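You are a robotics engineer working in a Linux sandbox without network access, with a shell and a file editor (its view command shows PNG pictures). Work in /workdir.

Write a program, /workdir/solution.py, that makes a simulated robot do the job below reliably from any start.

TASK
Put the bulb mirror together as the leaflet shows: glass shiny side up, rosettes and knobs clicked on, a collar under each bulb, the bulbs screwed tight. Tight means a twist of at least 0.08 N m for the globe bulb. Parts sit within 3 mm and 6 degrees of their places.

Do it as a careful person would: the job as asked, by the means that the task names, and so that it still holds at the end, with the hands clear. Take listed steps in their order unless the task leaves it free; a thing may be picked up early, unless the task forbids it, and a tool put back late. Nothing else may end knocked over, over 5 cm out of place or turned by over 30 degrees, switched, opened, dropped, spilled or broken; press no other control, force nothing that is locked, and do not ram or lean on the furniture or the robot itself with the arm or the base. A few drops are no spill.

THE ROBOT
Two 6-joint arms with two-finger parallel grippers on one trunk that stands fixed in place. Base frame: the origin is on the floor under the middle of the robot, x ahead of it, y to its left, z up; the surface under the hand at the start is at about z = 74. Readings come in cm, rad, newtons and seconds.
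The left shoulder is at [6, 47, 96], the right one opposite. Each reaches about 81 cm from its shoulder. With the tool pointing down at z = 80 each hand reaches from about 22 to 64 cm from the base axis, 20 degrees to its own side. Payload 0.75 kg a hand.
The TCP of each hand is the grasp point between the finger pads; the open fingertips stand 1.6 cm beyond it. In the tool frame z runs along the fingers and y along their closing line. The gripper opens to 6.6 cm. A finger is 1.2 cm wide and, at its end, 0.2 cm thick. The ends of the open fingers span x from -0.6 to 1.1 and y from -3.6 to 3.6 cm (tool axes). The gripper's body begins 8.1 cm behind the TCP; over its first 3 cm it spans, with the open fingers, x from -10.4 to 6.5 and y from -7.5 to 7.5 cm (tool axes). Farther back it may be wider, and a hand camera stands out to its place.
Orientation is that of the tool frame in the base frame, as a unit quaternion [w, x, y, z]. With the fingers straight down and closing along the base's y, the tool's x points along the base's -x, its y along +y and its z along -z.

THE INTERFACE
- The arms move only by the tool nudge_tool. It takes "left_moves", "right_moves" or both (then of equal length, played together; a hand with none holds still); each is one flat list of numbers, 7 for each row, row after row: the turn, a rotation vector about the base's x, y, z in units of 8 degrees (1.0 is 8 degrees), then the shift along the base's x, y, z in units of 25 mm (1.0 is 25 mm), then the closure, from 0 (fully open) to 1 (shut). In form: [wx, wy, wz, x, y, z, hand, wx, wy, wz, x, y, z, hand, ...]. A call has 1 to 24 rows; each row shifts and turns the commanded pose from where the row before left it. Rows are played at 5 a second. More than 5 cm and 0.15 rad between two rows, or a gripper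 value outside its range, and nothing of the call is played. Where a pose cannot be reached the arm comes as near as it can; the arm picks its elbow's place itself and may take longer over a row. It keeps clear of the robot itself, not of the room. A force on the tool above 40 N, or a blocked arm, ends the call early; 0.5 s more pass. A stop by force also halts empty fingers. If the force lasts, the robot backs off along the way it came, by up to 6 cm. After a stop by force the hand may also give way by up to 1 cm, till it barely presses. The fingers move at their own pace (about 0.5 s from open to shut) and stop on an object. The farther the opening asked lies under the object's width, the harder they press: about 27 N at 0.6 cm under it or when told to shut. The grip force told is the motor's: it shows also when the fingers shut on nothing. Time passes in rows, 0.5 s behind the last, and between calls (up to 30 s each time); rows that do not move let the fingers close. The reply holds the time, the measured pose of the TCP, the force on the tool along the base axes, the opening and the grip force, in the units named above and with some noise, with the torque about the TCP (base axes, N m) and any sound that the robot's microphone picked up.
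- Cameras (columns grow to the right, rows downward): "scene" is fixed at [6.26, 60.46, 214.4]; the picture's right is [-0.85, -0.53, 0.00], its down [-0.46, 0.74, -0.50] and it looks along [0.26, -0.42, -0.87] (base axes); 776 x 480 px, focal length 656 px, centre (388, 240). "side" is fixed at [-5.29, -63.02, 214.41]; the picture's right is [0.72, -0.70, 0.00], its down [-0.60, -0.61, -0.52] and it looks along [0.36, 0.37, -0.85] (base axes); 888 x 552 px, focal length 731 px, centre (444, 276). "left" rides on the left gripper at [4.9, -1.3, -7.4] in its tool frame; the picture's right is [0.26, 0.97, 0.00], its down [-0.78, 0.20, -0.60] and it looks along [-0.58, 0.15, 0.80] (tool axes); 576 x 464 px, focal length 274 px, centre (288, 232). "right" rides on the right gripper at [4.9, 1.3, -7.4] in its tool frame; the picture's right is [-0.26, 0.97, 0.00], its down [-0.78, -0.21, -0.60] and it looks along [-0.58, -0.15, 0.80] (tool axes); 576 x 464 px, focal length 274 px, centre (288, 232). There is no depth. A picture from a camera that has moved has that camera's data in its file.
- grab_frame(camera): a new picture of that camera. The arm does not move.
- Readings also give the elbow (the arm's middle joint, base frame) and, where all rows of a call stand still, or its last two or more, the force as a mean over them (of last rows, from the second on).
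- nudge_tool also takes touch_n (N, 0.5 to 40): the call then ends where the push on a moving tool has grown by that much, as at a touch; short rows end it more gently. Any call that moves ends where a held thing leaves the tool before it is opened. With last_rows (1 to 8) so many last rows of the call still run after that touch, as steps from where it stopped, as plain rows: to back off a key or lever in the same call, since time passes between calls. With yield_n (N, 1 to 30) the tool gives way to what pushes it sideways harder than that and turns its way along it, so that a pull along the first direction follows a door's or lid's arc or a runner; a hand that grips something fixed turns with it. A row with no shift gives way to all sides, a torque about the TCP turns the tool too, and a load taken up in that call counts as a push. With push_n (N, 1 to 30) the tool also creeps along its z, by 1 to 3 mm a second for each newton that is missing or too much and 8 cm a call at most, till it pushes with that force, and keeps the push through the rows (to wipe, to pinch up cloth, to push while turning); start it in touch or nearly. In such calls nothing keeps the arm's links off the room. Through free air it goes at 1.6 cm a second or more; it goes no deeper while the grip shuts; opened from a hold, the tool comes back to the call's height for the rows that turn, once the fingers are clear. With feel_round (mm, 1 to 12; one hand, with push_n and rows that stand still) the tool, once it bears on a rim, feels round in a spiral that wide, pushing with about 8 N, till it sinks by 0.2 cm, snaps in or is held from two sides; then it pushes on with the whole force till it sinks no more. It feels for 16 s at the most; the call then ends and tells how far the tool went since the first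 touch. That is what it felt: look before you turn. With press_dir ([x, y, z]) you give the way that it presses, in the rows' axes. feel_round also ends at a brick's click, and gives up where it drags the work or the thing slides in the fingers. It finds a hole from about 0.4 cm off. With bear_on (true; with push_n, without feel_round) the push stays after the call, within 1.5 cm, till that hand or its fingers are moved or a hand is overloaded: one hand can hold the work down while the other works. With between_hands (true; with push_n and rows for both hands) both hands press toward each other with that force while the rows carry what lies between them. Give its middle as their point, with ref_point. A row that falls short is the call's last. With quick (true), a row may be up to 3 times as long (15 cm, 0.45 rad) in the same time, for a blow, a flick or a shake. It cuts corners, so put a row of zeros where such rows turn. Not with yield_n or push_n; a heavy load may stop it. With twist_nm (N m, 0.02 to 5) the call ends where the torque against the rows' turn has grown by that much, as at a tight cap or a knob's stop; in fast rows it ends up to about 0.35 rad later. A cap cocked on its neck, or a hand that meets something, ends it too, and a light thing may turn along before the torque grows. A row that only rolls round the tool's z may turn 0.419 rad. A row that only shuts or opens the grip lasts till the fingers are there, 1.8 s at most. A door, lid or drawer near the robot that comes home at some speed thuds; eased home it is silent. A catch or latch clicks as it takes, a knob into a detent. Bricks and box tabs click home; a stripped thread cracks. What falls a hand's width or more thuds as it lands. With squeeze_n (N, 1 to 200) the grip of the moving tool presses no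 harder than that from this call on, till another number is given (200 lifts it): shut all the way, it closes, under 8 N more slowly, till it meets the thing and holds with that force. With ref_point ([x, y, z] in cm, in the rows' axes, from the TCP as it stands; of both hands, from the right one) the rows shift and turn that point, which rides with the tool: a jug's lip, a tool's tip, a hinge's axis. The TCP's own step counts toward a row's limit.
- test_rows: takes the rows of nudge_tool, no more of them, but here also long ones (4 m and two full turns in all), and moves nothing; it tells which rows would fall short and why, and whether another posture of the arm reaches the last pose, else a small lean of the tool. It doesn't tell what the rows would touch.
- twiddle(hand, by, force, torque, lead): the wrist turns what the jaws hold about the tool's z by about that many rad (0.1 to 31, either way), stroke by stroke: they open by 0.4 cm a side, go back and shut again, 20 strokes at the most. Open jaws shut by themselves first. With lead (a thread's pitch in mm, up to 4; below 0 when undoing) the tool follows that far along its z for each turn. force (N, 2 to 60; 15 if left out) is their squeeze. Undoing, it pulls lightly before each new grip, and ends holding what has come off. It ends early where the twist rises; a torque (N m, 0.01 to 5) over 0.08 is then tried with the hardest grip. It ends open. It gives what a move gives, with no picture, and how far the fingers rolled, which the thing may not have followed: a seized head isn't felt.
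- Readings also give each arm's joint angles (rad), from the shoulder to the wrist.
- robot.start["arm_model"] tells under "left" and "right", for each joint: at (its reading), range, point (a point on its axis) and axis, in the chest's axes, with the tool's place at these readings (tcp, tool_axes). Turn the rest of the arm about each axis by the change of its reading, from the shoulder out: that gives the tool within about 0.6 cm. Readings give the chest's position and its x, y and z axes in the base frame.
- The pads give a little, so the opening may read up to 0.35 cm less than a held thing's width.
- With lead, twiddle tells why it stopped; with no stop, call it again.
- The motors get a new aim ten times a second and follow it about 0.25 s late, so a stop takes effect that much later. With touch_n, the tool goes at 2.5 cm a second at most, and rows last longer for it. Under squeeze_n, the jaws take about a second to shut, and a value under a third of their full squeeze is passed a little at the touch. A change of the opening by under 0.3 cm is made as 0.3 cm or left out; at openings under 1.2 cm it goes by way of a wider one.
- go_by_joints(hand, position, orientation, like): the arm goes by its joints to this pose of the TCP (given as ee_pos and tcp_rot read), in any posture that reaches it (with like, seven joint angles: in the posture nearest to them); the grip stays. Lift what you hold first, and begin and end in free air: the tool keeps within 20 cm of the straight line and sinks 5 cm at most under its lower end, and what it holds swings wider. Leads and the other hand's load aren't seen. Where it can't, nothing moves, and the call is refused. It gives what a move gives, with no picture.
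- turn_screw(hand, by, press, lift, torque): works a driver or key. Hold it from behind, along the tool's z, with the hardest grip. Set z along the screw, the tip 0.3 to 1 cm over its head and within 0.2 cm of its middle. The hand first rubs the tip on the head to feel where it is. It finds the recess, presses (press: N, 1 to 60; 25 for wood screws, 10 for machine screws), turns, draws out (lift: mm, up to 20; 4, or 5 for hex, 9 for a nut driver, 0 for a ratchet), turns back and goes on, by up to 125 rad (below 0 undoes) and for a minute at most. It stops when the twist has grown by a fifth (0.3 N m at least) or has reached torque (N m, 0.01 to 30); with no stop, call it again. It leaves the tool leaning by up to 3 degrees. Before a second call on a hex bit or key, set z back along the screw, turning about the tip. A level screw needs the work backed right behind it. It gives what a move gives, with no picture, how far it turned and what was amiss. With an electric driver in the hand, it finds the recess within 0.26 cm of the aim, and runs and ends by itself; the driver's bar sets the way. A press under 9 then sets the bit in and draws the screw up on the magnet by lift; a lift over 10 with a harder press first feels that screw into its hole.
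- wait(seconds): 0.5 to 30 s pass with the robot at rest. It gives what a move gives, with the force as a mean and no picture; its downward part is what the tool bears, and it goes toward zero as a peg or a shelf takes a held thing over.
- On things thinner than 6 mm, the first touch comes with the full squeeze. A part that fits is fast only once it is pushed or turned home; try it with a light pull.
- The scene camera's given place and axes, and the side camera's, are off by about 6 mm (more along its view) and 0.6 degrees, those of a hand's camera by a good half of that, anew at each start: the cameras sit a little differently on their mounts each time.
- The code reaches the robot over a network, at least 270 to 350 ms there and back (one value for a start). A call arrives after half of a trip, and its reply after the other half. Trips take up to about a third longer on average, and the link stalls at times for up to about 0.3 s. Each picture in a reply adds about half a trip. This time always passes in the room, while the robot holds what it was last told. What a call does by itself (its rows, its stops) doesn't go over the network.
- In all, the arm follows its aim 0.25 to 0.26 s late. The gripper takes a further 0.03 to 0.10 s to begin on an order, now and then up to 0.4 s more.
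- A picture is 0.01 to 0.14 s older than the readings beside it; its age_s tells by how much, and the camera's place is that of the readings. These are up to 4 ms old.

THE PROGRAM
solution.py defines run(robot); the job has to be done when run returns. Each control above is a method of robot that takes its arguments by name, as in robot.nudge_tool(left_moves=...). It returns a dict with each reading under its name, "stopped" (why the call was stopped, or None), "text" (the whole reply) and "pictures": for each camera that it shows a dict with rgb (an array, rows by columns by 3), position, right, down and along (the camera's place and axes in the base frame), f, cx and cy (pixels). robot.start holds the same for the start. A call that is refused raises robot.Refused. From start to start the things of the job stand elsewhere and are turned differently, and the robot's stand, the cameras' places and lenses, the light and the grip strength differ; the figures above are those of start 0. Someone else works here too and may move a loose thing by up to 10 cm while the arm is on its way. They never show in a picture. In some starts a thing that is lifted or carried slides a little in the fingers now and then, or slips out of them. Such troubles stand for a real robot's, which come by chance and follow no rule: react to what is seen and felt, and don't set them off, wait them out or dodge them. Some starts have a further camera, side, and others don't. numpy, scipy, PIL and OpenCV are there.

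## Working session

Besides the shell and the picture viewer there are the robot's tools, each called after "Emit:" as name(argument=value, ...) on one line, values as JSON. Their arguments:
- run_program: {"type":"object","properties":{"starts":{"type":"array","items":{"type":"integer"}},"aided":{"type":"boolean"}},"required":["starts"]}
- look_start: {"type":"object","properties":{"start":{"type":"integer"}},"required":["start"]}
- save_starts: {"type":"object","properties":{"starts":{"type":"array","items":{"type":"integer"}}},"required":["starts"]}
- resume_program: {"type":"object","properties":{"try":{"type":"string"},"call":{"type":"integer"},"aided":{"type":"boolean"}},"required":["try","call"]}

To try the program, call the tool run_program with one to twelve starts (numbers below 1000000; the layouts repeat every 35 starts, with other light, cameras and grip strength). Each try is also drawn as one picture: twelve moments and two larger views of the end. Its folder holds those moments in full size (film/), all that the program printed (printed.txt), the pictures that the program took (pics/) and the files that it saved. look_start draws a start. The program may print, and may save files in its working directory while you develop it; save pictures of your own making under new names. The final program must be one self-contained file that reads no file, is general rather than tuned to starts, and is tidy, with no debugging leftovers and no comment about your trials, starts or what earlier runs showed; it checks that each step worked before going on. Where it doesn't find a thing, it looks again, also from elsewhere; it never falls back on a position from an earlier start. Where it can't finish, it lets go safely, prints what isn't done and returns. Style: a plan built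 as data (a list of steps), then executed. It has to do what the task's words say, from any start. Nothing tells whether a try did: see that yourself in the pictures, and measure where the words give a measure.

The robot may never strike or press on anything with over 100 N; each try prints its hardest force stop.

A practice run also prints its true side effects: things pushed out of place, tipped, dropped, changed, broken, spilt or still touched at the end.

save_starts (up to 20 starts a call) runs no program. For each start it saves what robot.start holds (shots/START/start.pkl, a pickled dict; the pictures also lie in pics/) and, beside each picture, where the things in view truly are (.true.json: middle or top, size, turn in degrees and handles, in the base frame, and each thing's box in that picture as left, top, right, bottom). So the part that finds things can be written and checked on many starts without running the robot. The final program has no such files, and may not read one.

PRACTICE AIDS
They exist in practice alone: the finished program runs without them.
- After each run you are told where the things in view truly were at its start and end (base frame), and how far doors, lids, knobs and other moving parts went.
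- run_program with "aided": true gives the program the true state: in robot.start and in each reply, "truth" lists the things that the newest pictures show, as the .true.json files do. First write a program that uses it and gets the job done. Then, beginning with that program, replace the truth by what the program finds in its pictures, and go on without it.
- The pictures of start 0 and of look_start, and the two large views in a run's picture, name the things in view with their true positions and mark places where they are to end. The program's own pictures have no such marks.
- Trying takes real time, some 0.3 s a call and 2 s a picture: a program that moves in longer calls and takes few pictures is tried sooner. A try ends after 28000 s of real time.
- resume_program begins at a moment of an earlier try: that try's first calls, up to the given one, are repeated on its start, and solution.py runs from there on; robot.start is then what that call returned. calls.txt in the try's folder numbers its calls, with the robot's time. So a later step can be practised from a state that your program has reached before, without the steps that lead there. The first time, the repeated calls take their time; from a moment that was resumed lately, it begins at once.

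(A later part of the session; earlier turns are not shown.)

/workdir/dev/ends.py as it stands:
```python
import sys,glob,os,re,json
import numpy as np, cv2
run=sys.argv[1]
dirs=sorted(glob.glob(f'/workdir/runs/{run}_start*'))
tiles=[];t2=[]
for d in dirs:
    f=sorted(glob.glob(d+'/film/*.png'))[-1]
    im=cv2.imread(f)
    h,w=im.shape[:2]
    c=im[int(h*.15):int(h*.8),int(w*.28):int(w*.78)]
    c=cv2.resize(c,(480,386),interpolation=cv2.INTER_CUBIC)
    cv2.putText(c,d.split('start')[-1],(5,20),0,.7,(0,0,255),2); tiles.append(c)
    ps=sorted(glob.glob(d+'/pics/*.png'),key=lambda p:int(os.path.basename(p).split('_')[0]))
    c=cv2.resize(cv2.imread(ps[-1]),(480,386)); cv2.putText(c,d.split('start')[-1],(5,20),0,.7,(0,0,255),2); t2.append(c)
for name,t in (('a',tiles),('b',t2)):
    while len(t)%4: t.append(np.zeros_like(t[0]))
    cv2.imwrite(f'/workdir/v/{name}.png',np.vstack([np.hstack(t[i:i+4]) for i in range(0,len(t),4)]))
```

Emit:
run_program(starts=[877,878,880,882,886,888,891,897,900,904,906,908])

```text
start 877: the program ran to its end; ended at 2416 s after 1085 calls; force stops 0; side effects: none; picture: runs/058_start877/film.png
truly, at the start (base frame, cm): bulb mirror frame middle [40.0, 4.3, 76.8], turned -90.0 degrees; square looking glass middle [45.5, 36.3, 76.8], turned -90.0 degrees; bulb collar middle [35.8, -20.9, 75.9], turned -90.0 degrees; bulb collar middle [35.8, -27.5, 75.9], turned -90.0 degrees; bulb collar middle [37.1, -38.7, 75.6], turned -104.0 degrees; bulb collar middle [28.8, -20.9, 75.9], turned -90.0 degrees; bulb collar middle [28.8, -27.5, 75.9], turned -90.0 degrees; bulb collar middle [28.8, -34.1, 75.9], turned -90.0 degrees; globe bulb middle [63.0, -23.5, 75.7], turned -65.0 degrees; globe bulb middle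 [52.1, -30.5, 76.6], turned -23.0 degrees; globe bulb middle [52.8, -41.0, 75.7], turned 173.0 degrees; globe bulb middle [44.8, -20.9, 78.6], turned -90.0 degrees; globe bulb middle [44.8, -27.5, 78.6], turned -90.0 degrees; globe bulb middle [45.3, -37.8, 76.6], turned -65.0 degrees; corner rosette middle [28.9, 45.4, 75.5], turned -139.0 degrees; corner rosette middle [32.4, 38.9, 75.5], turned -90.0 degrees
truly, at the end (base frame, cm): bulb mirror frame middle [40.0, 4.3, 76.8], turned -90.0 degrees; square looking glass middle [42.6, 4.3, 78.6], turned -90.0 degrees; bulb collar middle [50.9, -10.6, 78.3], turned -70.0 degrees; bulb collar middle [42.6, 19.0, 78.3], turned -40.0 degrees; bulb collar middle [34.1, 19.0, 78.3], turned -44.0 degrees; bulb collar middle [51.1, 19.0, 78.3], turned -61.0 degrees; bulb collar middle [42.5, -10.6, 78.3], turned -81.0 degrees; bulb collar middle [34.0, -10.5, 78.3], turned -49.0 degrees; globe bulb middle [42.6, 19.1, 81.3], turned 100.0 degrees; globe bulb middle [34.1, 19.1, 81.3], turned -150.0 degrees; globe bulb middle [33.9, -10.5, 81.3], turned -29.0 degrees; globe bulb middle [51.1, 19.0, 81.3], turned -84.0 degrees; globe bulb middle [50.9, -10.6, 81.3], turned -41.0 degrees; globe bulb middle [42.4, -10.5, 81.3], turned 159.0 degrees; corner rosette middle [32.4, -5.8, 79.5], turned -90.0 degrees; corner rosette middle [32.5, 14.4, 79.5], turned -120.0 degrees
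The mirror is put together.

start 878: the program ran to its end; ended at 2789 s after 1240 calls; force stops 0; side effects: none; picture: runs/058_start878/film.png
truly, at the start (base frame, cm): bulb mirror frame middle [47.6, 8.6, 76.8], turned -91.0 degrees; square looking glass middle [56.9, 41.7, 76.8], turned -90.0 degrees; bulb collar middle [45.8, -15.9, 75.9], turned -90.0 degrees; bulb collar middle [45.8, -22.5, 75.9], turned -90.0 degrees; bulb collar middle [45.8, -29.1, 75.9], turned -90.0 degrees; bulb collar middle [35.2, -14.0, 75.9], turned 41.0 degrees; bulb collar middle [38.8, -22.5, 75.9], turned -90.0 degrees; bulb collar middle [33.7, -32.0, 75.6], turned 130.0 degrees; globe bulb middle [61.8, -15.9, 78.6], turned -90.0 degrees; globe bulb middle [72.1, -12.9, 75.7], turned -22.0 degrees; globe bulb middle [66.4, -34.9, 75.7], turned -61.0 degrees; globe bulb middle [54.8, -15.9, 78.6], turned -90.0 degrees; globe bulb middle [51.2, -21.0, 76.5], turned 116.0 degrees; globe bulb middle [44.2, -34.4, 75.7], turned 122.0 degrees; corner rosette middle [43.8, 49.7, 75.5], turned -90.0 degrees; corner rosette middle [43.8, 44.4, 75.5], turned -90.0 degrees
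truly, at the end (base frame, cm): bulb mirror frame middle [47.5, 8.6, 76.8], turned -91.0 degrees; square looking glass middle [50.1, 8.5, 78.6], turned -91.0 degrees; bulb collar middle [58.1, -6.4, 78.3], turned -49.0 degrees; bulb collar middle [41.9, 23.5, 78.3], turned -102.0 degrees; bulb collar middle [49.6, -6.2, 78.3], turned -90.0 degrees; bulb collar middle [58.9, 23.1, 78.3], turned 42.0 degrees; bulb collar middle [50.4, 23.3, 78.3], turned -70.0 degrees; bulb collar middle [41.1, -6.0, 78.3], turned 71.0 degrees; globe bulb middle [58.1, -6.5, 81.3], turned -170.0 degrees; globe bulb middle [41.1, -6.1, 81.3], turned -180.0 degrees; globe bulb middle [41.8, 23.5, 81.3], turned -44.0 degrees; globe bulb middle [58.8, 23.1, 81.3], turned 10.0 degrees; globe bulb middle [50.3, 23.3, 81.3], turned 92.0 degrees; globe bulb middle [49.6, -6.3, 81.3], turned -52.0 degrees; corner rosette middle [59.8, -1.8, 79.5], turned -40.0 degrees; corner rosette middle [40.1, 18.9, 79.5], turned -121.0 degrees
set the bulb at (-6.0, -14.8): no bulb is within reach
The mirror is put together.

start 880: the program ran to its end; ended at 2495 s after 1131 calls; force stops 0; side effects: none; picture: runs/058_start880/film.png
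truly, at the start (base frame, cm): bulb mirror frame middle [47.8, 3.7, 76.8], turned -88.0 degrees; square looking glass middle [51.0, 37.2, 76.8], turned -87.0 degrees; bulb collar middle [39.4, -19.0, 75.9], turned -78.0 degrees; bulb collar middle [42.7, -26.7, 75.9], turned 70.0 degrees; bulb collar middle [40.8, -34.1, 75.9], turned -90.0 degrees; bulb collar middle [32.0, -19.5, 75.9], turned 46.0 degrees; bulb collar middle [28.8, -26.5, 75.7], turned -16.0 degrees; bulb collar middle [33.8, -34.1, 75.9], turned -90.0 degrees; globe bulb middle [68.3, -20.5, 75.7], turned 9.0 degrees; globe bulb middle [65.6, -35.4, 75.7], turned -73.0 degrees; globe bulb middle [56.8, -34.1, 78.6], turned -90.0 degrees; globe bulb middle [49.8, -20.9, 78.6], turned -90.0 degrees; globe bulb middle [49.8, -27.5, 78.6], turned -90.0 degrees; globe bulb middle [49.8, -34.1, 78.6], turned -90.0 degrees; corner rosette middle [37.5, 44.4, 75.5], turned -87.0 degrees; corner rosette middle [36.6, 39.7, 75.5], turned 113.0 degrees
truly, at the end (base frame, cm): bulb mirror frame middle [47.8, 3.7, 76.8], turned -87.0 degrees; square looking glass middle [50.2, 3.9, 78.6], turned -87.0 degrees; bulb collar middle [58.1, 19.0, 78.3], turned -74.0 degrees; bulb collar middle [59.4, -10.5, 78.3], turned 135.0 degrees; bulb collar middle [50.9, -10.9, 78.3], turned -103.0 degrees; bulb collar middle [49.5, 18.7, 78.3], turned 136.0 degrees; bulb collar middle [42.4, -11.3, 78.3], turned 62.0 degrees; bulb collar middle [41.1, 18.2, 78.3], turned -152.0 degrees; globe bulb middle [42.4, -11.3, 81.3], turned -52.0 degrees; globe bulb middle [41.1, 18.2, 81.3], turned -83.0 degrees; globe bulb middle [50.9, -10.9, 81.3], turned 0.0 degrees; globe bulb middle [58.1, 19.0, 81.3], turned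 10.0 degrees; globe bulb middle [59.4, -10.6, 81.3], turned -30.0 degrees; globe bulb middle [49.6, 18.6, 81.3], turned 10.0 degrees; corner rosette middle [39.7, 13.5, 79.5], turned -157.0 degrees; corner rosette middle [40.6, -6.7, 79.5], turned -18.0 degrees
set the collar at (-6.0, -14.8): stopped in row 9 (right hand): the held thing left the tool; the commanded pose is now the measured one
The mirror is put together.

start 882: the program ran to its end; ended at 2462 s after 1064 calls; force stops 0; side effects: none; picture: runs/058_start882/film.png
truly, at the start (base frame, cm): bulb mirror frame middle [47.6, 14.0, 76.8], turned -93.0 degrees; square looking glass middle [50.5, 46.3, 76.8], turned -90.0 degrees; bulb collar middle [40.5, -9.5, 75.9], turned 93.0 degrees; bulb collar middle [38.6, -17.5, 75.9], turned -87.0 degrees; bulb collar middle [39.0, -24.1, 75.9], turned -87.0 degrees; bulb collar middle [30.0, -10.0, 75.9], turned 35.0 degrees; bulb collar middle [31.7, -18.0, 75.9], turned -87.0 degrees; bulb collar middle [32.1, -24.5, 75.9], turned -87.0 degrees; globe bulb middle [54.2, -10.0, 78.6], turned -87.0 degrees; globe bulb middle [63.3, -12.5, 75.7], turned -142.0 degrees; globe bulb middle [60.6, -31.5, 75.7], turned 58.0 degrees; globe bulb middle [47.2, -10.4, 78.6], turned -87.0 degrees; globe bulb middle [47.6, -17.0, 78.6], turned -87.0 degrees; globe bulb middle [48.0, -23.6, 78.6], turned -87.0 degrees; corner rosette middle [34.4, 55.1, 75.5], turned -157.0 degrees; corner rosette middle [33.5, 48.6, 75.5], turned 81.0 degrees
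truly, at the end (base frame, cm): bulb mirror frame middle [47.6, 14.0, 76.8], turned -93.0 degrees; square looking glass middle [50.2, 13.9, 78.6], turned -93.0 degrees; bulb collar middle [49.2, -0.9, 78.3], turned 112.0 degrees; bulb collar middle [57.7, -1.5, 78.3], turned -16.0 degrees; bulb collar middle [40.7, -0.5, 78.3], turned -46.0 degrees; bulb collar middle [59.4, 28.0, 78.3], turned 56.0 degrees; bulb collar middle [50.9, 28.5, 78.3], turned -127.0 degrees; bulb collar middle [42.5, 29.0, 78.3], turned -75.0 degrees; globe bulb middle [57.7, -1.5, 81.3], turned -27.0 degrees; globe bulb middle [42.4, 29.1, 81.3], turned 154.0 degrees; globe bulb middle [40.7, -0.5, 81.3], turned 49.0 degrees; globe bulb middle [59.4, 28.1, 81.3], turned -97.0 degrees; globe bulb middle [50.9, 28.6, 81.3], turned -17.0 degrees; globe bulb middle [49.2, -1.0, 81.3], turned -16.0 degrees; corner rosette middle [39.4, 4.3, 79.5], turned -128.0 degrees; corner rosette middle [40.6, 24.5, 79.5], turned -18.0 degrees
set the rosette at (12.6, 10.1): the fingers did not close on the rosette
The mirror is put together.

start 886: the program ran to its end; ended at 2754 s after 1198 calls; force stops 0; side effects: none; picture: runs/058_start886/film.png
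truly, at the start (base frame, cm): bulb mirror frame middle [55.0, 4.3, 76.8], turned -90.0 degrees; square looking glass middle [60.5, 36.3, 76.8], turned -90.0 degrees; bulb collar middle [48.7, -22.4, 75.9], turned 91.0 degrees; bulb collar middle [50.0, -28.1, 75.9], turned -88.0 degrees; bulb collar middle [50.3, -34.7, 75.9], turned -88.0 degrees; bulb collar middle [42.8, -21.8, 75.9], turned -88.0 degrees; bulb collar middle [43.0, -28.4, 75.9], turned -88.0 degrees; bulb collar middle [41.8, -34.4, 75.9], turned 6.0 degrees; globe bulb middle [64.3, -31.5, 77.1], turned 129.0 degrees; globe bulb middle [73.5, -20.9, 75.7], turned 162.0 degrees; globe bulb middle [77.2, -31.8, 75.7], turned -44.0 degrees; globe bulb middle [58.8, -21.2, 78.6], turned -88.0 degrees; globe bulb middle [59.0, -27.8, 78.6], turned -88.0 degrees; globe bulb middle [59.3, -34.4, 78.6], turned -88.0 degrees; corner rosette middle [46.1, 44.8, 75.5], turned -9.0 degrees; corner rosette middle [47.4, 38.9, 75.5], turned -90.0 degrees
truly, at the end (base frame, cm): bulb mirror frame middle [53.2, 3.4, 76.8], turned -96.0 degrees; square looking glass middle [55.8, 3.2, 78.6], turned -96.0 degrees; bulb collar middle [62.8, -12.4, 78.3], turned 138.0 degrees; bulb collar middle [57.2, 17.8, 78.3], turned 0.0 degrees; bulb collar middle [54.3, -11.6, 78.3], turned -66.0 degrees; bulb collar middle [48.8, 18.6, 78.3], turned -149.0 degrees; bulb collar middle [45.9, -10.7, 78.3], turned -48.0 degrees; bulb collar middle [65.7, 17.0, 78.3], turned 44.0 degrees; globe bulb middle [54.3, -11.6, 81.3], turned -53.0 degrees; globe bulb middle [45.8, -10.8, 81.3], turned 125.0 degrees; globe bulb middle [48.7, 18.7, 81.3], turned -104.0 degrees; globe bulb middle [62.7, -12.4, 81.3], turned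 -104.0 degrees; globe bulb middle [57.2, 17.8, 81.3], turned -1.0 degrees; globe bulb middle [65.6, 17.0, 81.3], turned -159.0 degrees; corner rosette middle [46.7, 14.1, 79.5], turned -50.0 degrees; corner rosette middle [66.7, 12.2, 79.5], turned 8.0 degrees
set the collar at (2.5, 14.8): stopped in row 1 (left hand): the held thing left the tool; the commanded pose is now the measured one
The mirror is put together.

start 888: the program ran to its end; ended at 1982 s after 916 calls; force stops 0; side effects: none; picture: runs/058_start888/film.png
truly, at the start (base frame, cm): bulb mirror frame middle [45.0, -5.7, 76.8], turned -90.0 degrees; square looking glass middle [53.8, 27.0, 76.8], turned -91.0 degrees; bulb collar middle [41.5, -28.1, 75.9], turned 113.0 degrees; bulb collar middle [40.8, -37.5, 75.9], turned -90.0 degrees; bulb collar middle [39.4, -43.9, 75.9], turned 134.0 degrees; bulb collar middle [33.8, -30.9, 75.9], turned -90.0 degrees; bulb collar middle [33.8, -37.5, 75.9], turned -90.0 degrees; bulb collar middle [30.9, -48.3, 75.7], turned -41.0 degrees; globe bulb middle [56.8, -30.9, 78.6], turned -90.0 degrees; globe bulb middle [68.1, -48.5, 75.7], turned -28.0 degrees; globe bulb middle [71.3, -44.6, 75.7], turned 142.0 degrees; globe bulb middle [49.8, -30.9, 78.6], turned -90.0 degrees; globe bulb middle [49.8, -37.5, 78.6], turned -90.0 degrees; globe bulb middle [49.8, -44.1, 78.6], turned -90.0 degrees; corner rosette middle [40.9, 35.2, 75.5], turned -91.0 degrees; corner rosette middle [40.8, 29.9, 75.5], turned -91.0 degrees
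truly, at the end (base frame, cm): bulb mirror frame middle [45.0, -5.7, 76.8], turned -90.0 degrees; square looking glass middle [47.6, -5.7, 78.6], turned -90.0 degrees; bulb collar middle [56.0, -20.5, 78.3], turned 92.0 degrees; bulb collar middle [56.0, 9.0, 78.3], turned -29.0 degrees; bulb collar middle [47.6, 9.0, 78.3], turned -156.0 degrees; bulb collar middle [47.5, -20.5, 78.3], turned -90.0 degrees; bulb collar middle [39.1, 9.1, 78.3], turned 39.0 degrees; bulb collar middle [38.7, -39.8, 76.8], turned 117.0 degrees; globe bulb middle [56.8, -30.9, 78.6], turned -90.0 degrees; globe bulb middle [68.1, -48.5, 75.7], turned -28.0 degrees; globe bulb middle [71.3, -44.6, 75.7], turned 142.0 degrees; globe bulb middle [49.8, -30.9, 78.6], turned -90.0 degrees; globe bulb middle [49.8, -37.5, 78.6], turned -90.0 degrees; globe bulb middle [49.8, -44.1, 78.6], turned -90.0 degrees; corner rosette middle [37.4, -15.8, 79.5], turned 103.0 degrees; corner rosette middle [37.4, 4.4, 79.5], turned -100.0 degrees
set the rosette at (-7.6, -10.1): the rosette is no longer where it was
set the collar at (-6.0, 14.8): the collar cannot be set down as it is held
set the collar at (-6.0, -14.8): no collar is within reach
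set the collar at (-6.0, -14.8): no collar is within reach
set the collar at (-6.0, -14.8): no collar is within reach
set the collar at (-6.0, -14.8): no collar is within reach
set the collar at (-6.0, -14.8): no collar is within reach
set the collar at (-6.0, -14.8): no collar is within reach
set the collar at (-6.0, -14.8): no collar is within reach
set the collar at (-6.0, -14.8): no collar is within reach
Not done: set the collar at (-6.0, -14.8); check the collars; set the bulb at (11.0, 14.8); screw tight the bulb at (11.0, 14.8); set the bulb at (11.0, -14.8); screw tight the bulb at (11.0, -14.8); set the bulb at (2.5, 14.8); screw tight the bulb at (2.5, 14.8); set the bulb at (2.5, -14.8); screw tight the bulb at (2.5, -14.8); set the bulb at (-6.0, 14.8); screw tight the bulb at (-6.0, 14.8); set the bulb at (-6.0, -14.8); screw tight the bulb at (-6.0, -14.8); set the white knob at (-12.0, 4.5); click on the white knob at (-12.0, 4.5); set the orange knob at (-12.0, -4.5); click on the orange knob at (-12.0, -4.5)

start 891: the program ran to its end; ended at 2593 s after 1133 calls; force stops 0; side effects: none; picture: runs/058_start891/film.png
truly, at the start (base frame, cm): bulb mirror frame middle [50.2, 0.9, 76.8], turned -91.0 degrees; square looking glass middle [55.5, 31.3, 76.8], turned -90.0 degrees; bulb collar middle [45.8, -25.9, 75.9], turned -90.0 degrees; bulb collar middle [45.8, -32.5, 75.9], turned -90.0 degrees; bulb collar middle [40.1, -33.0, 75.9], turned 82.0 degrees; bulb collar middle [36.9, -24.0, 75.9], turned -31.0 degrees; bulb collar middle [33.2, -32.0, 75.6], turned 148.0 degrees; bulb collar middle [35.0, -39.3, 75.9], turned 159.0 degrees; globe bulb middle [71.5, -25.9, 75.7], turned 86.0 degrees; globe bulb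 middle [73.9, -39.8, 75.7], turned 51.0 degrees; globe bulb middle [59.4, -47.6, 75.7], turned -126.0 degrees; globe bulb middle [53.3, -20.3, 75.7], turned 102.0 degrees; globe bulb middle [54.8, -32.5, 78.6], turned -90.0 degrees; globe bulb middle [51.7, -38.2, 76.5], turned 72.0 degrees; corner rosette middle [42.4, 39.2, 75.5], turned -90.0 degrees; corner rosette middle [42.4, 33.9, 75.5], turned -90.0 degrees
truly, at the end (base frame, cm): bulb mirror frame middle [50.0, 0.9, 76.8], turned -92.0 degrees; square looking glass middle [52.6, 0.8, 78.6], turned -92.0 degrees; bulb collar middle [61.4, 15.4, 78.3], turned -68.0 degrees; bulb collar middle [60.6, -14.2, 78.3], turned -20.0 degrees; bulb collar middle [52.2, -13.9, 78.3], turned 142.0 degrees; bulb collar middle [53.0, 15.6, 78.3], turned -1.0 degrees; bulb collar middle [43.7, -13.7, 78.3], turned -152.0 degrees; bulb collar middle [44.5, 15.8, 78.3], turned 69.0 degrees; globe bulb middle [52.1, -14.0, 81.3], turned -105.0 degrees; globe bulb middle [44.4, 15.8, 81.3], turned 156.0 degrees; globe bulb middle [52.9, 15.6, 81.3], turned 148.0 degrees; globe bulb middle [43.6, -13.7, 81.3], turned 140.0 degrees; globe bulb middle [61.4, 15.4, 81.3], turned 6.0 degrees; globe bulb middle [60.6, -14.2, 81.3], turned -112.0 degrees; corner rosette middle [42.2, -9.0, 79.5], turned -51.0 degrees; corner rosette middle [42.7, 11.2, 79.5], turned -93.0 degrees
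set the rosette at (-7.6, 10.1): the fingers did not close on the rosette
The mirror is put together.

start 897: the program ran to its end; ended at 2626 s after 1171 calls; force stops 0; side effects: none; picture: runs/058_start897/film.png
truly, at the start (base frame, cm): bulb mirror frame middle [48.2, 9.7, 76.8], turned -92.0 degrees; square looking glass middle [58.3, 42.6, 76.8], turned -87.0 degrees; bulb collar middle [45.6, -14.8, 75.9], turned -90.0 degrees; bulb collar middle [45.6, -21.4, 75.9], turned -90.0 degrees; bulb collar middle [45.6, -28.0, 75.9], turned -90.0 degrees; bulb collar middle [35.3, -14.0, 75.9], turned -112.0 degrees; bulb collar middle [38.6, -21.4, 75.9], turned -90.0 degrees; bulb collar middle [38.9, -30.3, 75.9], turned -84.0 degrees; globe bulb middle [66.8, -16.1, 75.7], turned -98.0 degrees; globe bulb middle [71.9, -31.9, 75.7], turned 14.0 degrees; globe bulb middle [74.4, -20.4, 75.7], turned -60.0 degrees; globe bulb middle [54.6, -14.8, 78.6], turned -90.0 degrees; globe bulb middle [54.6, -21.4, 78.6], turned -90.0 degrees; globe bulb middle [52.1, -35.6, 75.7], turned 128.0 degrees; corner rosette middle [36.4, 48.9, 75.3], turned 11.0 degrees; corner rosette middle [45.1, 44.5, 75.5], turned -87.0 degrees
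truly, at the end (base frame, cm): bulb mirror frame middle [48.0, 9.5, 76.8], turned -93.0 degrees; square looking glass middle [50.5, 9.4, 78.6], turned -93.0 degrees; bulb collar middle [51.2, 24.1, 78.3], turned -93.0 degrees; bulb collar middle [58.3, -5.8, 78.3], turned -52.0 degrees; bulb collar middle [49.9, -5.4, 78.3], turned -32.0 degrees; bulb collar middle [59.6, 23.8, 78.3], turned -99.0 degrees; bulb collar middle [42.7, 24.5, 78.3], turned -132.0 degrees; bulb collar middle [41.4, -5.0, 78.3], turned -55.0 degrees; globe bulb middle [42.7, 24.5, 81.3], turned -64.0 degrees; globe bulb middle [49.8, -5.4, 81.3], turned -162.0 degrees; globe bulb middle [41.3, -5.0, 81.3], turned 174.0 degrees; globe bulb middle [58.3, -5.8, 81.3], turned -52.0 degrees; globe bulb middle [59.6, 23.8, 81.3], turned -123.0 degrees; globe bulb middle [51.1, 24.1, 81.3], turned 42.0 degrees; corner rosette middle [40.0, -0.3, 79.5], turned -151.0 degrees; corner rosette middle [60.1, -1.2, 79.5], turned -38.0 degrees
set the collar at (11.0, -14.8): the collar is no longer where it was
set the bulb at (-6.0, -14.8): the bulb is no longer where it was
The mirror is put together.

start 900: the program ran to its end; ended at 2429 s after 1069 calls; force stops 0; side effects: none; picture: runs/058_start900/film.png
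truly, at the start (base frame, cm): bulb mirror frame middle [50.9, -0.8, 76.8], turned -87.0 degrees; square looking glass middle [55.5, 31.3, 76.8], turned -90.0 degrees; bulb collar middle [48.4, -26.3, 75.9], turned 164.0 degrees; bulb collar middle [45.5, -32.4, 75.9], turned -92.0 degrees; bulb collar middle [47.4, -43.4, 75.7], turned 160.0 degrees; bulb collar middle [36.3, -24.4, 75.9], turned -12.0 degrees; bulb collar middle [38.5, -32.0, 75.9], turned -92.0 degrees; bulb collar middle [34.1, -42.8, 75.6], turned 134.0 degrees; globe bulb middle [63.4, -27.7, 78.6], turned -119.0 degrees; globe bulb middle [75.1, -29.8, 75.7], turned -26.0 degrees; globe bulb middle [63.3, -47.1, 75.7], turned -94.0 degrees; globe bulb middle [54.8, -26.2, 78.6], turned -92.0 degrees; globe bulb middle [54.5, -32.7, 78.6], turned -92.0 degrees; globe bulb middle [54.2, -39.3, 78.6], turned -92.0 degrees; corner rosette middle [42.4, 39.2, 75.5], turned -90.0 degrees; corner rosette middle [42.4, 33.9, 75.5], turned -90.0 degrees
truly, at the end (base frame, cm): bulb mirror frame middle [50.9, -0.9, 76.8], turned -87.0 degrees; square looking glass middle [53.4, -0.8, 78.6], turned -87.0 degrees; bulb collar middle [54.1, -15.5, 78.3], turned 165.0 degrees; bulb collar middle [61.1, 14.4, 78.3], turned -33.0 degrees; bulb collar middle [52.7, 14.0, 78.3], turned -111.0 degrees; bulb collar middle [62.6, -15.2, 78.3], turned -81.0 degrees; bulb collar middle [44.2, 13.6, 78.3], turned -98.0 degrees; bulb collar middle [45.6, -15.9, 78.3], turned -160.0 degrees; globe bulb middle [61.1, 14.4, 81.3], turned -79.0 degrees; globe bulb middle [44.2, 13.6, 81.3], turned -94.0 degrees; globe bulb middle [45.6, -16.0, 81.3], turned 18.0 degrees; globe bulb middle [62.6, -15.1, 81.3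], turned -33.0 degrees; globe bulb middle [52.7, 14.0, 81.3], turned 42.0 degrees; globe bulb middle [54.1, -15.5, 81.3], turned 7.0 degrees; corner rosette middle [43.8, -11.3, 79.5], turned 109.0 degrees; corner rosette middle [42.8, 8.8, 79.5], turned -125.0 degrees
The mirror is put together.

start 904: the program ran to its end; ended at 2844 s after 1279 calls; force stops 0; side effects: none; picture: runs/058_start904/film.png
truly, at the start (base frame, cm): bulb mirror frame middle [54.9, 9.9, 76.8], turned -86.0 degrees; square looking glass middle [60.8, 41.7, 76.8], turned -91.0 degrees; bulb collar middle [52.4, -14.8, 75.9], turned 130.0 degrees; bulb collar middle [50.8, -22.5, 75.9], turned -90.0 degrees; bulb collar middle [52.7, -33.5, 75.6], turned 134.0 degrees; bulb collar middle [45.8, -13.9, 75.9], turned -99.0 degrees; bulb collar middle [41.6, -20.7, 75.9], turned -161.0 degrees; bulb collar middle [39.9, -30.1, 75.9], turned 41.0 degrees; globe bulb middle [66.8, -15.9, 78.6], turned -90.0 degrees; globe bulb middle [68.9, -35.2, 75.7], turned 4.0 degrees; globe bulb middle [77.1, -29.9, 75.7], turned -73.0 degrees; globe bulb middle [59.8, -15.9, 78.6], turned -90.0 degrees; globe bulb middle [59.8, -22.5, 78.6], turned -90.0 degrees; globe bulb middle [59.8, -29.1, 78.6], turned -90.0 degrees; corner rosette middle [47.8, 49.8, 75.5], turned -91.0 degrees; corner rosette middle [47.7, 44.5, 75.5], turned -91.0 degrees
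truly, at the end (base frame, cm): bulb mirror frame middle [51.6, 7.5, 76.8], turned -97.0 degrees; square looking glass middle [54.1, 7.1, 78.6], turned -97.0 degrees; bulb collar middle [52.2, -7.4, 78.3], turned 130.0 degrees; bulb collar middle [47.5, 22.9, 78.3], turned -110.0 degrees; bulb collar middle [43.7, -6.4, 78.3], turned -157.0 degrees; bulb collar middle [64.4, 20.8, 78.3], turned -71.0 degrees; bulb collar middle [56.0, 21.8, 78.3], turned -164.0 degrees; bulb collar middle [60.6, -8.5, 78.3], turned -130.0 degrees; globe bulb middle [43.7, -6.4, 81.3], turned -130.0 degrees; globe bulb middle [52.1, -7.5, 81.3], turned -175.0 degrees; globe bulb middle [47.5, 22.9, 81.3], turned 135.0 degrees; globe bulb middle [56.0, 21.9, 81.3], turned -30.0 degrees; globe bulb middle [60.6, -8.6, 81.3], turned -122.0 degrees; globe bulb middle [64.4, 20.8, 81.3], turned -31.0 degrees; corner rosette middle [42.8, -1.5, 79.5], turned 159.0 degrees; corner rosette middle [62.7, -4.1, 79.5], turned -132.0 degrees
set the bulb at (-6.0, -14.8): no bulb is within reach
The mirror is put together.

start 906: the program ran to its end; ended at 2496 s after 1088 calls; force stops 0; side effects: none; picture: runs/058_start906/film.png
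truly, at the start (base frame, cm): bulb mirror frame middle [46.9, -4.8, 76.8], turned -89.0 degrees; square looking glass middle [51.4, 26.5, 76.8], turned -89.0 degrees; bulb collar middle [40.8, -29.7, 75.9], turned -67.0 degrees; bulb collar middle [37.9, -38.0, 75.9], turned -95.0 degrees; bulb collar middle [36.5, -48.6, 75.7], turned 17.0 degrees; bulb collar middle [33.3, -28.1, 75.9], turned -168.0 degrees; bulb collar middle [31.0, -37.4, 75.9], turned -95.0 degrees; bulb collar middle [30.3, -43.9, 75.9], turned -95.0 degrees; globe bulb middle [64.3, -29.9, 75.7], turned 0.0 degrees; globe bulb middle [53.9, -39.5, 78.6], turned -95.0 degrees; globe bulb middle [63.0, -43.2, 75.7], turned 177.0 degrees; globe bulb middle [47.5, -32.3, 78.6], turned -95.0 degrees; globe bulb middle [46.9, -38.9, 78.6], turned -95.0 degrees; globe bulb middle [47.7, -54.9, 75.7], turned 164.0 degrees; corner rosette middle [38.2, 34.2, 75.5], turned -89.0 degrees; corner rosette middle [38.3, 28.9, 75.5], turned -89.0 degrees
truly, at the end (base frame, cm): bulb mirror frame middle [46.7, -4.7, 76.8], turned -89.0 degrees; square looking glass middle [49.3, -4.5, 78.6], turned -89.0 degrees; bulb collar middle [49.5, -19.4, 78.3], turned -37.0 degrees; bulb collar middle [57.5, 10.3, 78.3], turned -36.0 degrees; bulb collar middle [57.9, -19.2, 78.3], turned 179.0 degrees; bulb collar middle [49.0, 10.1, 78.3], turned -114.0 degrees; bulb collar middle [41.0, -19.6, 78.3], turned -44.0 degrees; bulb collar middle [40.5, 10.1, 78.3], turned 175.0 degrees; globe bulb middle [40.5, 10.0, 81.3], turned -70.0 degrees; globe bulb middle [57.5, 10.3, 81.3], turned 113.0 degrees; globe bulb middle [41.0, -19.6, 81.3], turned 171.0 degrees; globe bulb middle [58.0, -19.3, 81.3],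 turned -42.0 degrees; globe bulb middle [49.0, 10.2, 81.3], turned 59.0 degrees; globe bulb middle [49.5, -19.4, 81.3], turned -2.0 degrees; corner rosette middle [39.3, -14.9, 79.5], turned -47.0 degrees; corner rosette middle [39.0, 5.3, 79.5], turned -160.0 degrees
The mirror is put together.

start 908: the program ran to its end; ended at 2347 s after 1029 calls; force stops 0; side effects: none; picture: runs/058_start908/film.png
truly, at the start (base frame, cm): bulb mirror frame middle [45.0, 4.3, 76.8], turned -90.0 degrees; square looking glass middle [53.8, 37.8, 76.8], turned -87.0 degrees; bulb collar middle [40.8, -20.9, 75.9], turned -90.0 degrees; bulb collar middle [40.8, -27.5, 75.9], turned -90.0 degrees; bulb collar middle [40.4, -36.4, 75.9], turned 146.0 degrees; bulb collar middle [30.2, -17.8, 75.7], turned -19.0 degrees; bulb collar middle [33.8, -27.5, 75.9], turned -90.0 degrees; bulb collar middle [33.8, -34.1, 75.9], turned -90.0 degrees; globe bulb middle [71.0, -29.0, 75.7], turned 36.0 degrees; globe bulb middle [56.5, -23.8, 76.5], turned -158.0 degrees; globe bulb middle [56.8, -34.1, 78.6], turned -90.0 degrees; globe bulb middle [49.8, -20.9, 78.6], turned -90.0 degrees; globe bulb middle [49.8, -27.5, 78.6], turned -90.0 degrees; globe bulb middle [49.8, -34.1, 78.6], turned -90.0 degrees; corner rosette middle [35.0, 45.4, 75.5], turned 158.0 degrees; corner rosette middle [40.5, 39.7, 75.5], turned -87.0 degrees
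truly, at the end (base frame, cm): bulb mirror frame middle [45.0, 4.2, 76.8], turned -90.0 degrees; square looking glass middle [47.6, 4.1, 78.6], turned -90.0 degrees; bulb collar middle [55.9, -10.6, 78.3], turned -40.0 degrees; bulb collar middle [47.5, 19.1, 78.3], turned 18.0 degrees; bulb collar middle [47.4, -10.6, 78.3], turned 166.0 degrees; bulb collar middle [56.1, 18.9, 78.3], turned 29.0 degrees; bulb collar middle [39.1, 19.0, 78.3], turned -149.0 degrees; bulb collar middle [38.9, -10.5, 78.3], turned -40.0 degrees; globe bulb middle [39.0, 19.1, 81.3], turned 126.0 degrees; globe bulb middle [38.9, -10.5, 81.3], turned 133.0 degrees; globe bulb middle [47.4, -10.6, 81.3], turned -34.0 degrees; globe bulb middle [56.0, 19.0, 81.3], turned 9.0 degrees; globe bulb middle [55.9, -10.6, 81.3], turned -56.0 degrees; globe bulb middle [47.5, 19.0, 81.3], turned -76.0 degrees; corner rosette middle [37.3, -5.8, 79.5], turned 8.0 degrees; corner rosette middle [37.4, 14.4, 79.5], turned 172.0 degrees
The mirror is put together.
```

```bash
cd /workdir; python3 dev/ends.py 058; ls runs/058_start888/pics | grep png | sed 's/.png//' | sort -n | awk -F_ '$1>=480 && $1<=760' | tr '\n' ' ' | fold -w 200; cat dev/src/e_table.py; sed -n 1,200p dev/src/i_glass.py | grep -n -A45 "def recover"
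```

```text
482_left 484_left 487_right 489_right 492_left 494_left 496_left 499_right 502_right 504_right 507_left 509_left 511_left 513_left 515_left 518_right 520_right 524_left 526_left 529_right 535_right 53
7_right 539_right 548_right 557_left 560_right 562_right 564_right 566_right 568_right 570_right 572_right 574_right 578_right 581_left 583_left 586_right 588_right 591_left 593_left 595_left 598_righ
t 601_right 603_right 606_left 608_left 610_left 612_left 614_left 618_left 621_right 623_right 625_right 627_right 630_right 632_right 634_right 636_right 639_right 642_left 644_left 647_right 649_ri
ght 653_left 655_left 657_left 660_right 662_right 664_right 667_left 669_left 671_left 673_left 675_left 679_left 683_right 685_right 687_right 689_right 691_right 693_right 695_right 697_right 700_r
ight 703_left 705_left 708_right 710_right 714_left 716_left 718_left 721_right 723_right 725_right 728_left 730_left 732_left 734_left 736_left 740_left 743_right 746_right 748_right 750_right 752_ri
ght 754_right 756_right 758_right 

# ---------------------------------------------------------------- the table and what is on it

CELL = .25
XS, YS = np.arange(10, 100, CELL), np.arange(-85, 85, CELL)
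GRID = np.stack([*np.meshgrid(XS, YS, indexing="ij"), np.zeros((len(XS), len(YS)))], -1)
GAPS = np.array([0, .25, .5, .75, 1.0, 1.5, 2.25], np.float32)
TRUNK_X, BIN_Z, LEAFLET_Z = 13.5, 83.0, 103.0
GLASS_BOX = box(*[(-GLASS_HALF, GLASS_HALF)] * 2, (-GLASS_THICK / 2, GLASS_THICK / 2))
GLASS_HOME = Pose((GLASS_U, 0, SEAT_Z + GLASS_THICK / 2))
FRAME_SOLIDS = [box(*[(-half, half) for half in PLATE_HALF], (TABLE_Z, PLATE_Z)), *SOCKET_SOLIDS, *sum(SEAT_SOLIDS, []),
                *(ring(.35, 79.6, at) for at in PINS), *(ring(.35, 78.3, at) for at in SHAFTS)]


def cells(points):
    return (points[..., :2] - (XS[0], YS[0])) / CELL


def stamp(heights, solid):
    """Raises a map of heights to the top of a convex solid."""
    at = cells(solid)[:, ::-1]
    low, high = np.maximum(np.floor(at.min(0)), 0).astype(int), np.maximum(at.max(0) + 2, 0).astype(int)
    patch = heights[low[1]:high[1], low[0]:high[0]]
    if patch.size:
        canvas, levels = np.zeros(patch.shape, np.float32), np.round(solid[:, 2] / .2)
        for layer in np.unique(levels):
            hull = cv2.convexHull((at[levels >= layer] - low).astype(np.float32))
            cv2.fillConvexPoly(canvas, (hull * 8).round().astype(np.int32), float(solid[levels == layer, 2].max()), shift=3)
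        np.maximum(patch, canvas, out=patch)


class Ground:
    """A map of heights that tells how much room there is round points."""

    def __init__(self, floor, solids):
        self.heights = floor.copy()
        for solid in solids:
            stamp(self.heights, solid)
        self.layers = np.stack([cv2.dilate(self.heights, disc(gap / CELL)) for gap in GAPS], -1)

    def around(self, points):
        """The greatest height within each of the gaps of these points."""
        at = np.clip(cells(points).round().astype(int), 0, np.array(self.heights.shape) - 1)
        return self.layers[at[..., 0], at[..., 1]]

    def room(self, points, weight=1.0):
        """The gap to the nearest thing, with gaps below the points multiplied by weight."""
        return np.minimum(GAPS, (points[..., 2:] - self.around(points)) * weight).max(-1)


def votes(views, shade, limit, z, blur):
    """For each cell, the share of the pictures in which it has a shade, and the number that show it."""
    total, weight = np.zeros((2, len(XS), len(YS)), np.float32)
    for view in views:
        top, seen = view.from_above(view.shades[shade], z, XS, YS)
        total, weight = total + (top > limit) * seen, weight + seen
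    total, weight = (cv2.GaussianBlur(image, (0, 0), blur / CELL) for image in (total, weight))
    return total / (weight + .02), weight


def find_mat(grey):
    """The corners of a mat, from a map that is 1 where the table is covered and -1 where it is bare."""
    reach, best = np.arange(-20, 20.1, CELL), (-np.inf, None)
    grid = np.stack(np.meshgrid(reach, reach, indexing="ij"), -1)
    for turn in np.arange(-20, 20.5) * DEG:
        pattern = ramp((abs(grid @ rot_z(turn)[:2, :2]) - MAT_HALF).max(-1), CELL / 2, -CELL / 2)
        scores = cv2.matchTemplate(grey.astype(np.float32), pattern.astype(np.float32), cv2.TM_CCORR)
        i, j = np.unravel_index(scores.argmax(), scores.shape)
        best = max(best, (scores[i, j], Pose((XS[i] - reach[0], YS[j] - reach[0], 0), rot_z(turn))), key=lambda entry: entry[0])
    return best[1](box(*[(-half, half) for half in MAT_HALF], (MAT_Z,)))


def map_floor(views, frame, covers):
    """The heights of what stays put: the table, the mats, the bins, the leaflet and the robot's trunk."""
    views = [view.without(covers + [frame(solid) for solid in FRAME_SOLIDS]) for view in views]
    floor = np.full(GRID.shape[:2], TABLE_Z, np.float32)
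    u, v = np.moveaxis(frame.inverse()(GRID)[..., :2], -1, 0)
    share, count = votes(views, "wood", 80, MAT_Z, .2)
    grey = (1 - 2 * share) * np.minimum(count, 1) * (abs(u) < 22)
    for side in (1, -1):
        stamp(floor, find_mat(np.where((side * v > PLATE_HALF[1]) & (side * v < 50), grey, -.2)))
    share, count = votes(views, "wood", 80, TABLE_Z + 1, .2)
    taken = (share < .25) & (count > 1.5) & (floor < MAT_Z - .1) & (u < 34) & (abs(v) < 64) \
        & ((u > 17.5) | (abs(v) > 45) & (u > -6))
    count, labels = cv2.connectedComponents(cv2.morphologyEx(taken.astype(np.uint8), cv2.MORPH_OPEN, disc(3)))
    for patch in (labels == label for label in range(1, count)):
        inside = cv2.dilate(patch.astype(np.uint8), disc(2))
        if patch.sum() * CELL ** 2 < 40:
            continue
        if abs(v[patch]).min() < 10:
            behind = u - np.polyval(np.polyfit(*front_edge(u[patch], v[patch]), 1), v)
            top = np.maximum.accumulate(inside, 0) * np.clip(TABLE_Z + 4 * (behind + 1), TABLE_Z, LEAFLET_Z)
        else:
            outward = slice(None, None, 1 if v[patch].mean() > 0 else -1)
            top = np.maximum.accumulate(inside[:, outward], 1)[:, outward] * BIN_Z
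        floor = np.maximum(floor, top).astype(np.float32)
    floor[XS < TRUNK_X] = 110
    return floor


def front_edge(u, v):
    """Places across a patch, and where it begins at each."""
    strips = np.linspace(-11, 11, 9)
    return strips, [u[abs(v - strip) < 2].min(initial=40) for strip in strips]


class Table:
    """What is known of the things: those lying about in the base frame, those on the mirror by their slots.

    placed gives the height of the part in each slot; fast holds the slots whose parts have clicked or are tight;
    strokes lists for each bulb's slot how far it was turned and with what twist.
    """

    def __init__(self, eyes):
        self.eyes = eyes
        self.floor = np.full(GRID.shape[:2], BIN_Z, np.float32)
        self.loose = []
        self.placed = {}
        self.fast = set()
        self.strokes = {slot: [] for slot in BULB_SLOTS}
        self.loose_glass = self.rack = None
        self.glass_seated = False

    @property
    def glass(self):
        return self.eyes.frame @ GLASS_HOME if self.glass_seated else self.loose_glass

    def glass_solids(self):
        return [] if self.glass is None else [self.glass(GLASS_BOX)]

    def has_glass_on_frame(self):
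        return self.glass is not None and norm(self.glass.p - self.eyes.frame(GLASS_HOME.p)) < 6

    def missing(self, kind):
        return [slot for slot in ALL_SLOTS if slot.kind is kind and slot not in self.placed]

    def vacate(self, slot):
        del self.placed[slot]
        self.strokes[slot] = []

    def make_fast(self, slot):
        self.placed[slot] = TIGHT_Z if slot.kind is BULB else slot.home
        self.fast.add(slot)

    def mounted(self):
        """The parts on the mirror."""
        return [Part(slot.kind, Pose(self.eyes.frame((*slot.at, z)))) for slot, z in self.placed.items()]

    def solids(self, without=None):
        """Everything but the frame itself, less a part and whatever is at its place."""
        parts = [part for part in self.loose + self.mounted()
                 if without is None or part.kind is not without.kind or norm(part.centre - without.centre) > 1.5]
        return [solid for part in parts for solid in part.solids] + self.glass_solids()

    def at_rest(self, part):
        """A part that is seen nearly upright, set square onto what it stands on."""
        if angle_between(part.axis, UP) > 7 * DEG:
            return part
        heights = self.floor.copy()
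        for solid in [self.eyes.frame(FRAME_SOLIDS[0])] + self.glass_solids():
            stamp(heights, solid)
        at = np.clip(cells(part.pose(ring(.3, 0, count=8))).round().astype(int), 0, np.array(heights.shape) - 1)
        floor = heights[at[:, 0], at[:, 1]].max()
        z = floor if abs(floor - part.pose.p[2]) < .7 else part.pose.p[2]
        return Part(part.kind, Pose((*part.centre[:2], z)), part.match)

    def assume_floor(self):
        """Until the table has been mapped, takes everything on it to be as high as it could be."""
        u, v = np.moveaxis(self.eyes.frame.inverse()(GRID)[..., :2], -1, 0)
        tall = (GRID[..., 0] < TRUNK_X) | (u > 19) & (abs(v) < 24)
        self.floor = np.where(tall, LEAFLET_Z, BIN_Z).astype(np.float32)

    def landmarks(self, view, held):
        """The frame's white and golden marks, each with the picture less what covers them."""
        frame, mounted = self.eyes.frame, dict(zip(self.placed, self.mounted()))
        white, holes, tops = sum(SEAT_SOLIDS, []), [], []
        for socket, hole, collar, bulb in zip(SOCKET_SOLIDS, SOCKET_HOLES, COLLAR_SLOTS, BULB_SLOTS):
            if bulb in self.fast:
                white = white + Part(BULB, Pose((*bulb.at, TIGHT_Z))).solids[:2]
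            elif bulb not in self.placed:
                white = white + [ring(SOCKET_R, SOCKET_Z, bulb.at) if collar in self.placed else socket]
                holes.append(hole)
                tops.append(frame(ring(SOCKET_R, SOCKET_Z, bulb.at)))

        def solids_in(slots):
            return [solid for slot in slots if slot in mounted for solid in mounted[slot].solids]

        unsure = solids_in(slot for slot in mounted if slot.kind is not COLLAR and slot not in self.fast)
        view = view.without([solid for part in self.loose + held for solid in part.solids] + self.glass_solids() + unsure, 4)
        whites = view.without(solids_in(ROSETTE_SLOTS + KNOB_SLOTS), 4)
        whites.hidden |= view.mask(solids_in(COLLAR_SLOTS), 3) & ~view.mask(tops, 2)
        faces = [lathe(ROSETTE_PROFILE[1:]) + (*slot.at, slot.home) for slot in ROSETTE_SLOTS if slot in self.fast] \
            + [COLLAR.rim + (*slot.at, slot.home) for slot in COLLAR_SLOTS if slot in self.placed]
        return [Marks(whites, "white", white, holes), Marks(view.without(solids_in(BULB_SLOTS), 4), "brass", faces, play=.07)]

    def ground(self, without=None):
        rails = [] if self.rack is None else [self.rack(rail) for rail in RACK_RAILS]
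        return Ground(self.floor, [self.eyes.frame(solid) for solid in FRAME_SOLIDS] + rails + self.solids(without))
63:    def recover(self, slot):
64-        """After a trouble: frees the hands, then looks again for the frame and for what has been lost."""
65-        put_aside = self.free_hands()
66-        if self.first_place is None:
67-            return
68-        self.follow_frame()
69-        if slot and slot not in self.table.placed and not put_aside:
70-            hop = self.hop
71-            self.search(slot.kind, [hop.part.pose, hop.site.pose] if hop and hop.goal is slot else [])
72-
73-    def stand_clear(self):
74-        self.free_hands()
75-        for arm in self.arms:
76-            self.park(arm)
77-
78-    def free_hands(self):
79-        """A glass that is still held is first lowered onto what is under it."""
80-        arm = self.left
81-        if self.table.rack is not None and self.table.glass is None and arm.closure == 1 and .1 < arm.width < 1.5:
82-            arm.grip(0, 7)
83-            arm.move(arm.pose.shifted(UP * (WALL_Z + 1.5 - arm.pose(TIP)[2])), speed=3, loaded=True)
84-        return super().free_hands()
85-
86-    def locate_glass(self):
87-        """Sees just where the glass lies, and looks for it on its rack and on the frame if it has gone."""
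88-        table, views = self.table, self.look_round(LEFT_LOOKS[2:4])
89-        pose, share = fit_glass(views, [table.glass], (.3, .3, .05, .003, .003, .02)) if table.glass else (None, 0)
90-        table.loose_glass = pose if share > .5 else None
91-        if table.glass is None:
92-            self.spot_glass(views + self.look_round(LEFT_LOOKS[:2] + RIM_LOOKS[:3]))
93-        if table.glass is None:
94-            views, middle = self.look_round(FRAME_LOOKS), self.eyes.frame(GLASS_HOME.p)[:2]
95-            pose, share = fit_glass(views, find_glass(views, middle - 19, middle + 19, WALL_Z + .3), (.4, .4, .4, .03, .03, .03))
96-            table.loose_glass = pose if share > .5 else None
97-        if table.glass is None:
98-            raise Trouble("the glass is not to be seen")
99-
100-    def lay_glass(self):
101-        arm, table = self.left, self.table
102-        self.locate_glass()
103-        if table.has_glass_on_frame():
104-            return
105-        plan = plan_glass(arm, table)
106-        if plan is None:
107-            raise Trouble("the glass is out of reach")
108-        swung, roll, over_rack, over_frame = plan
```

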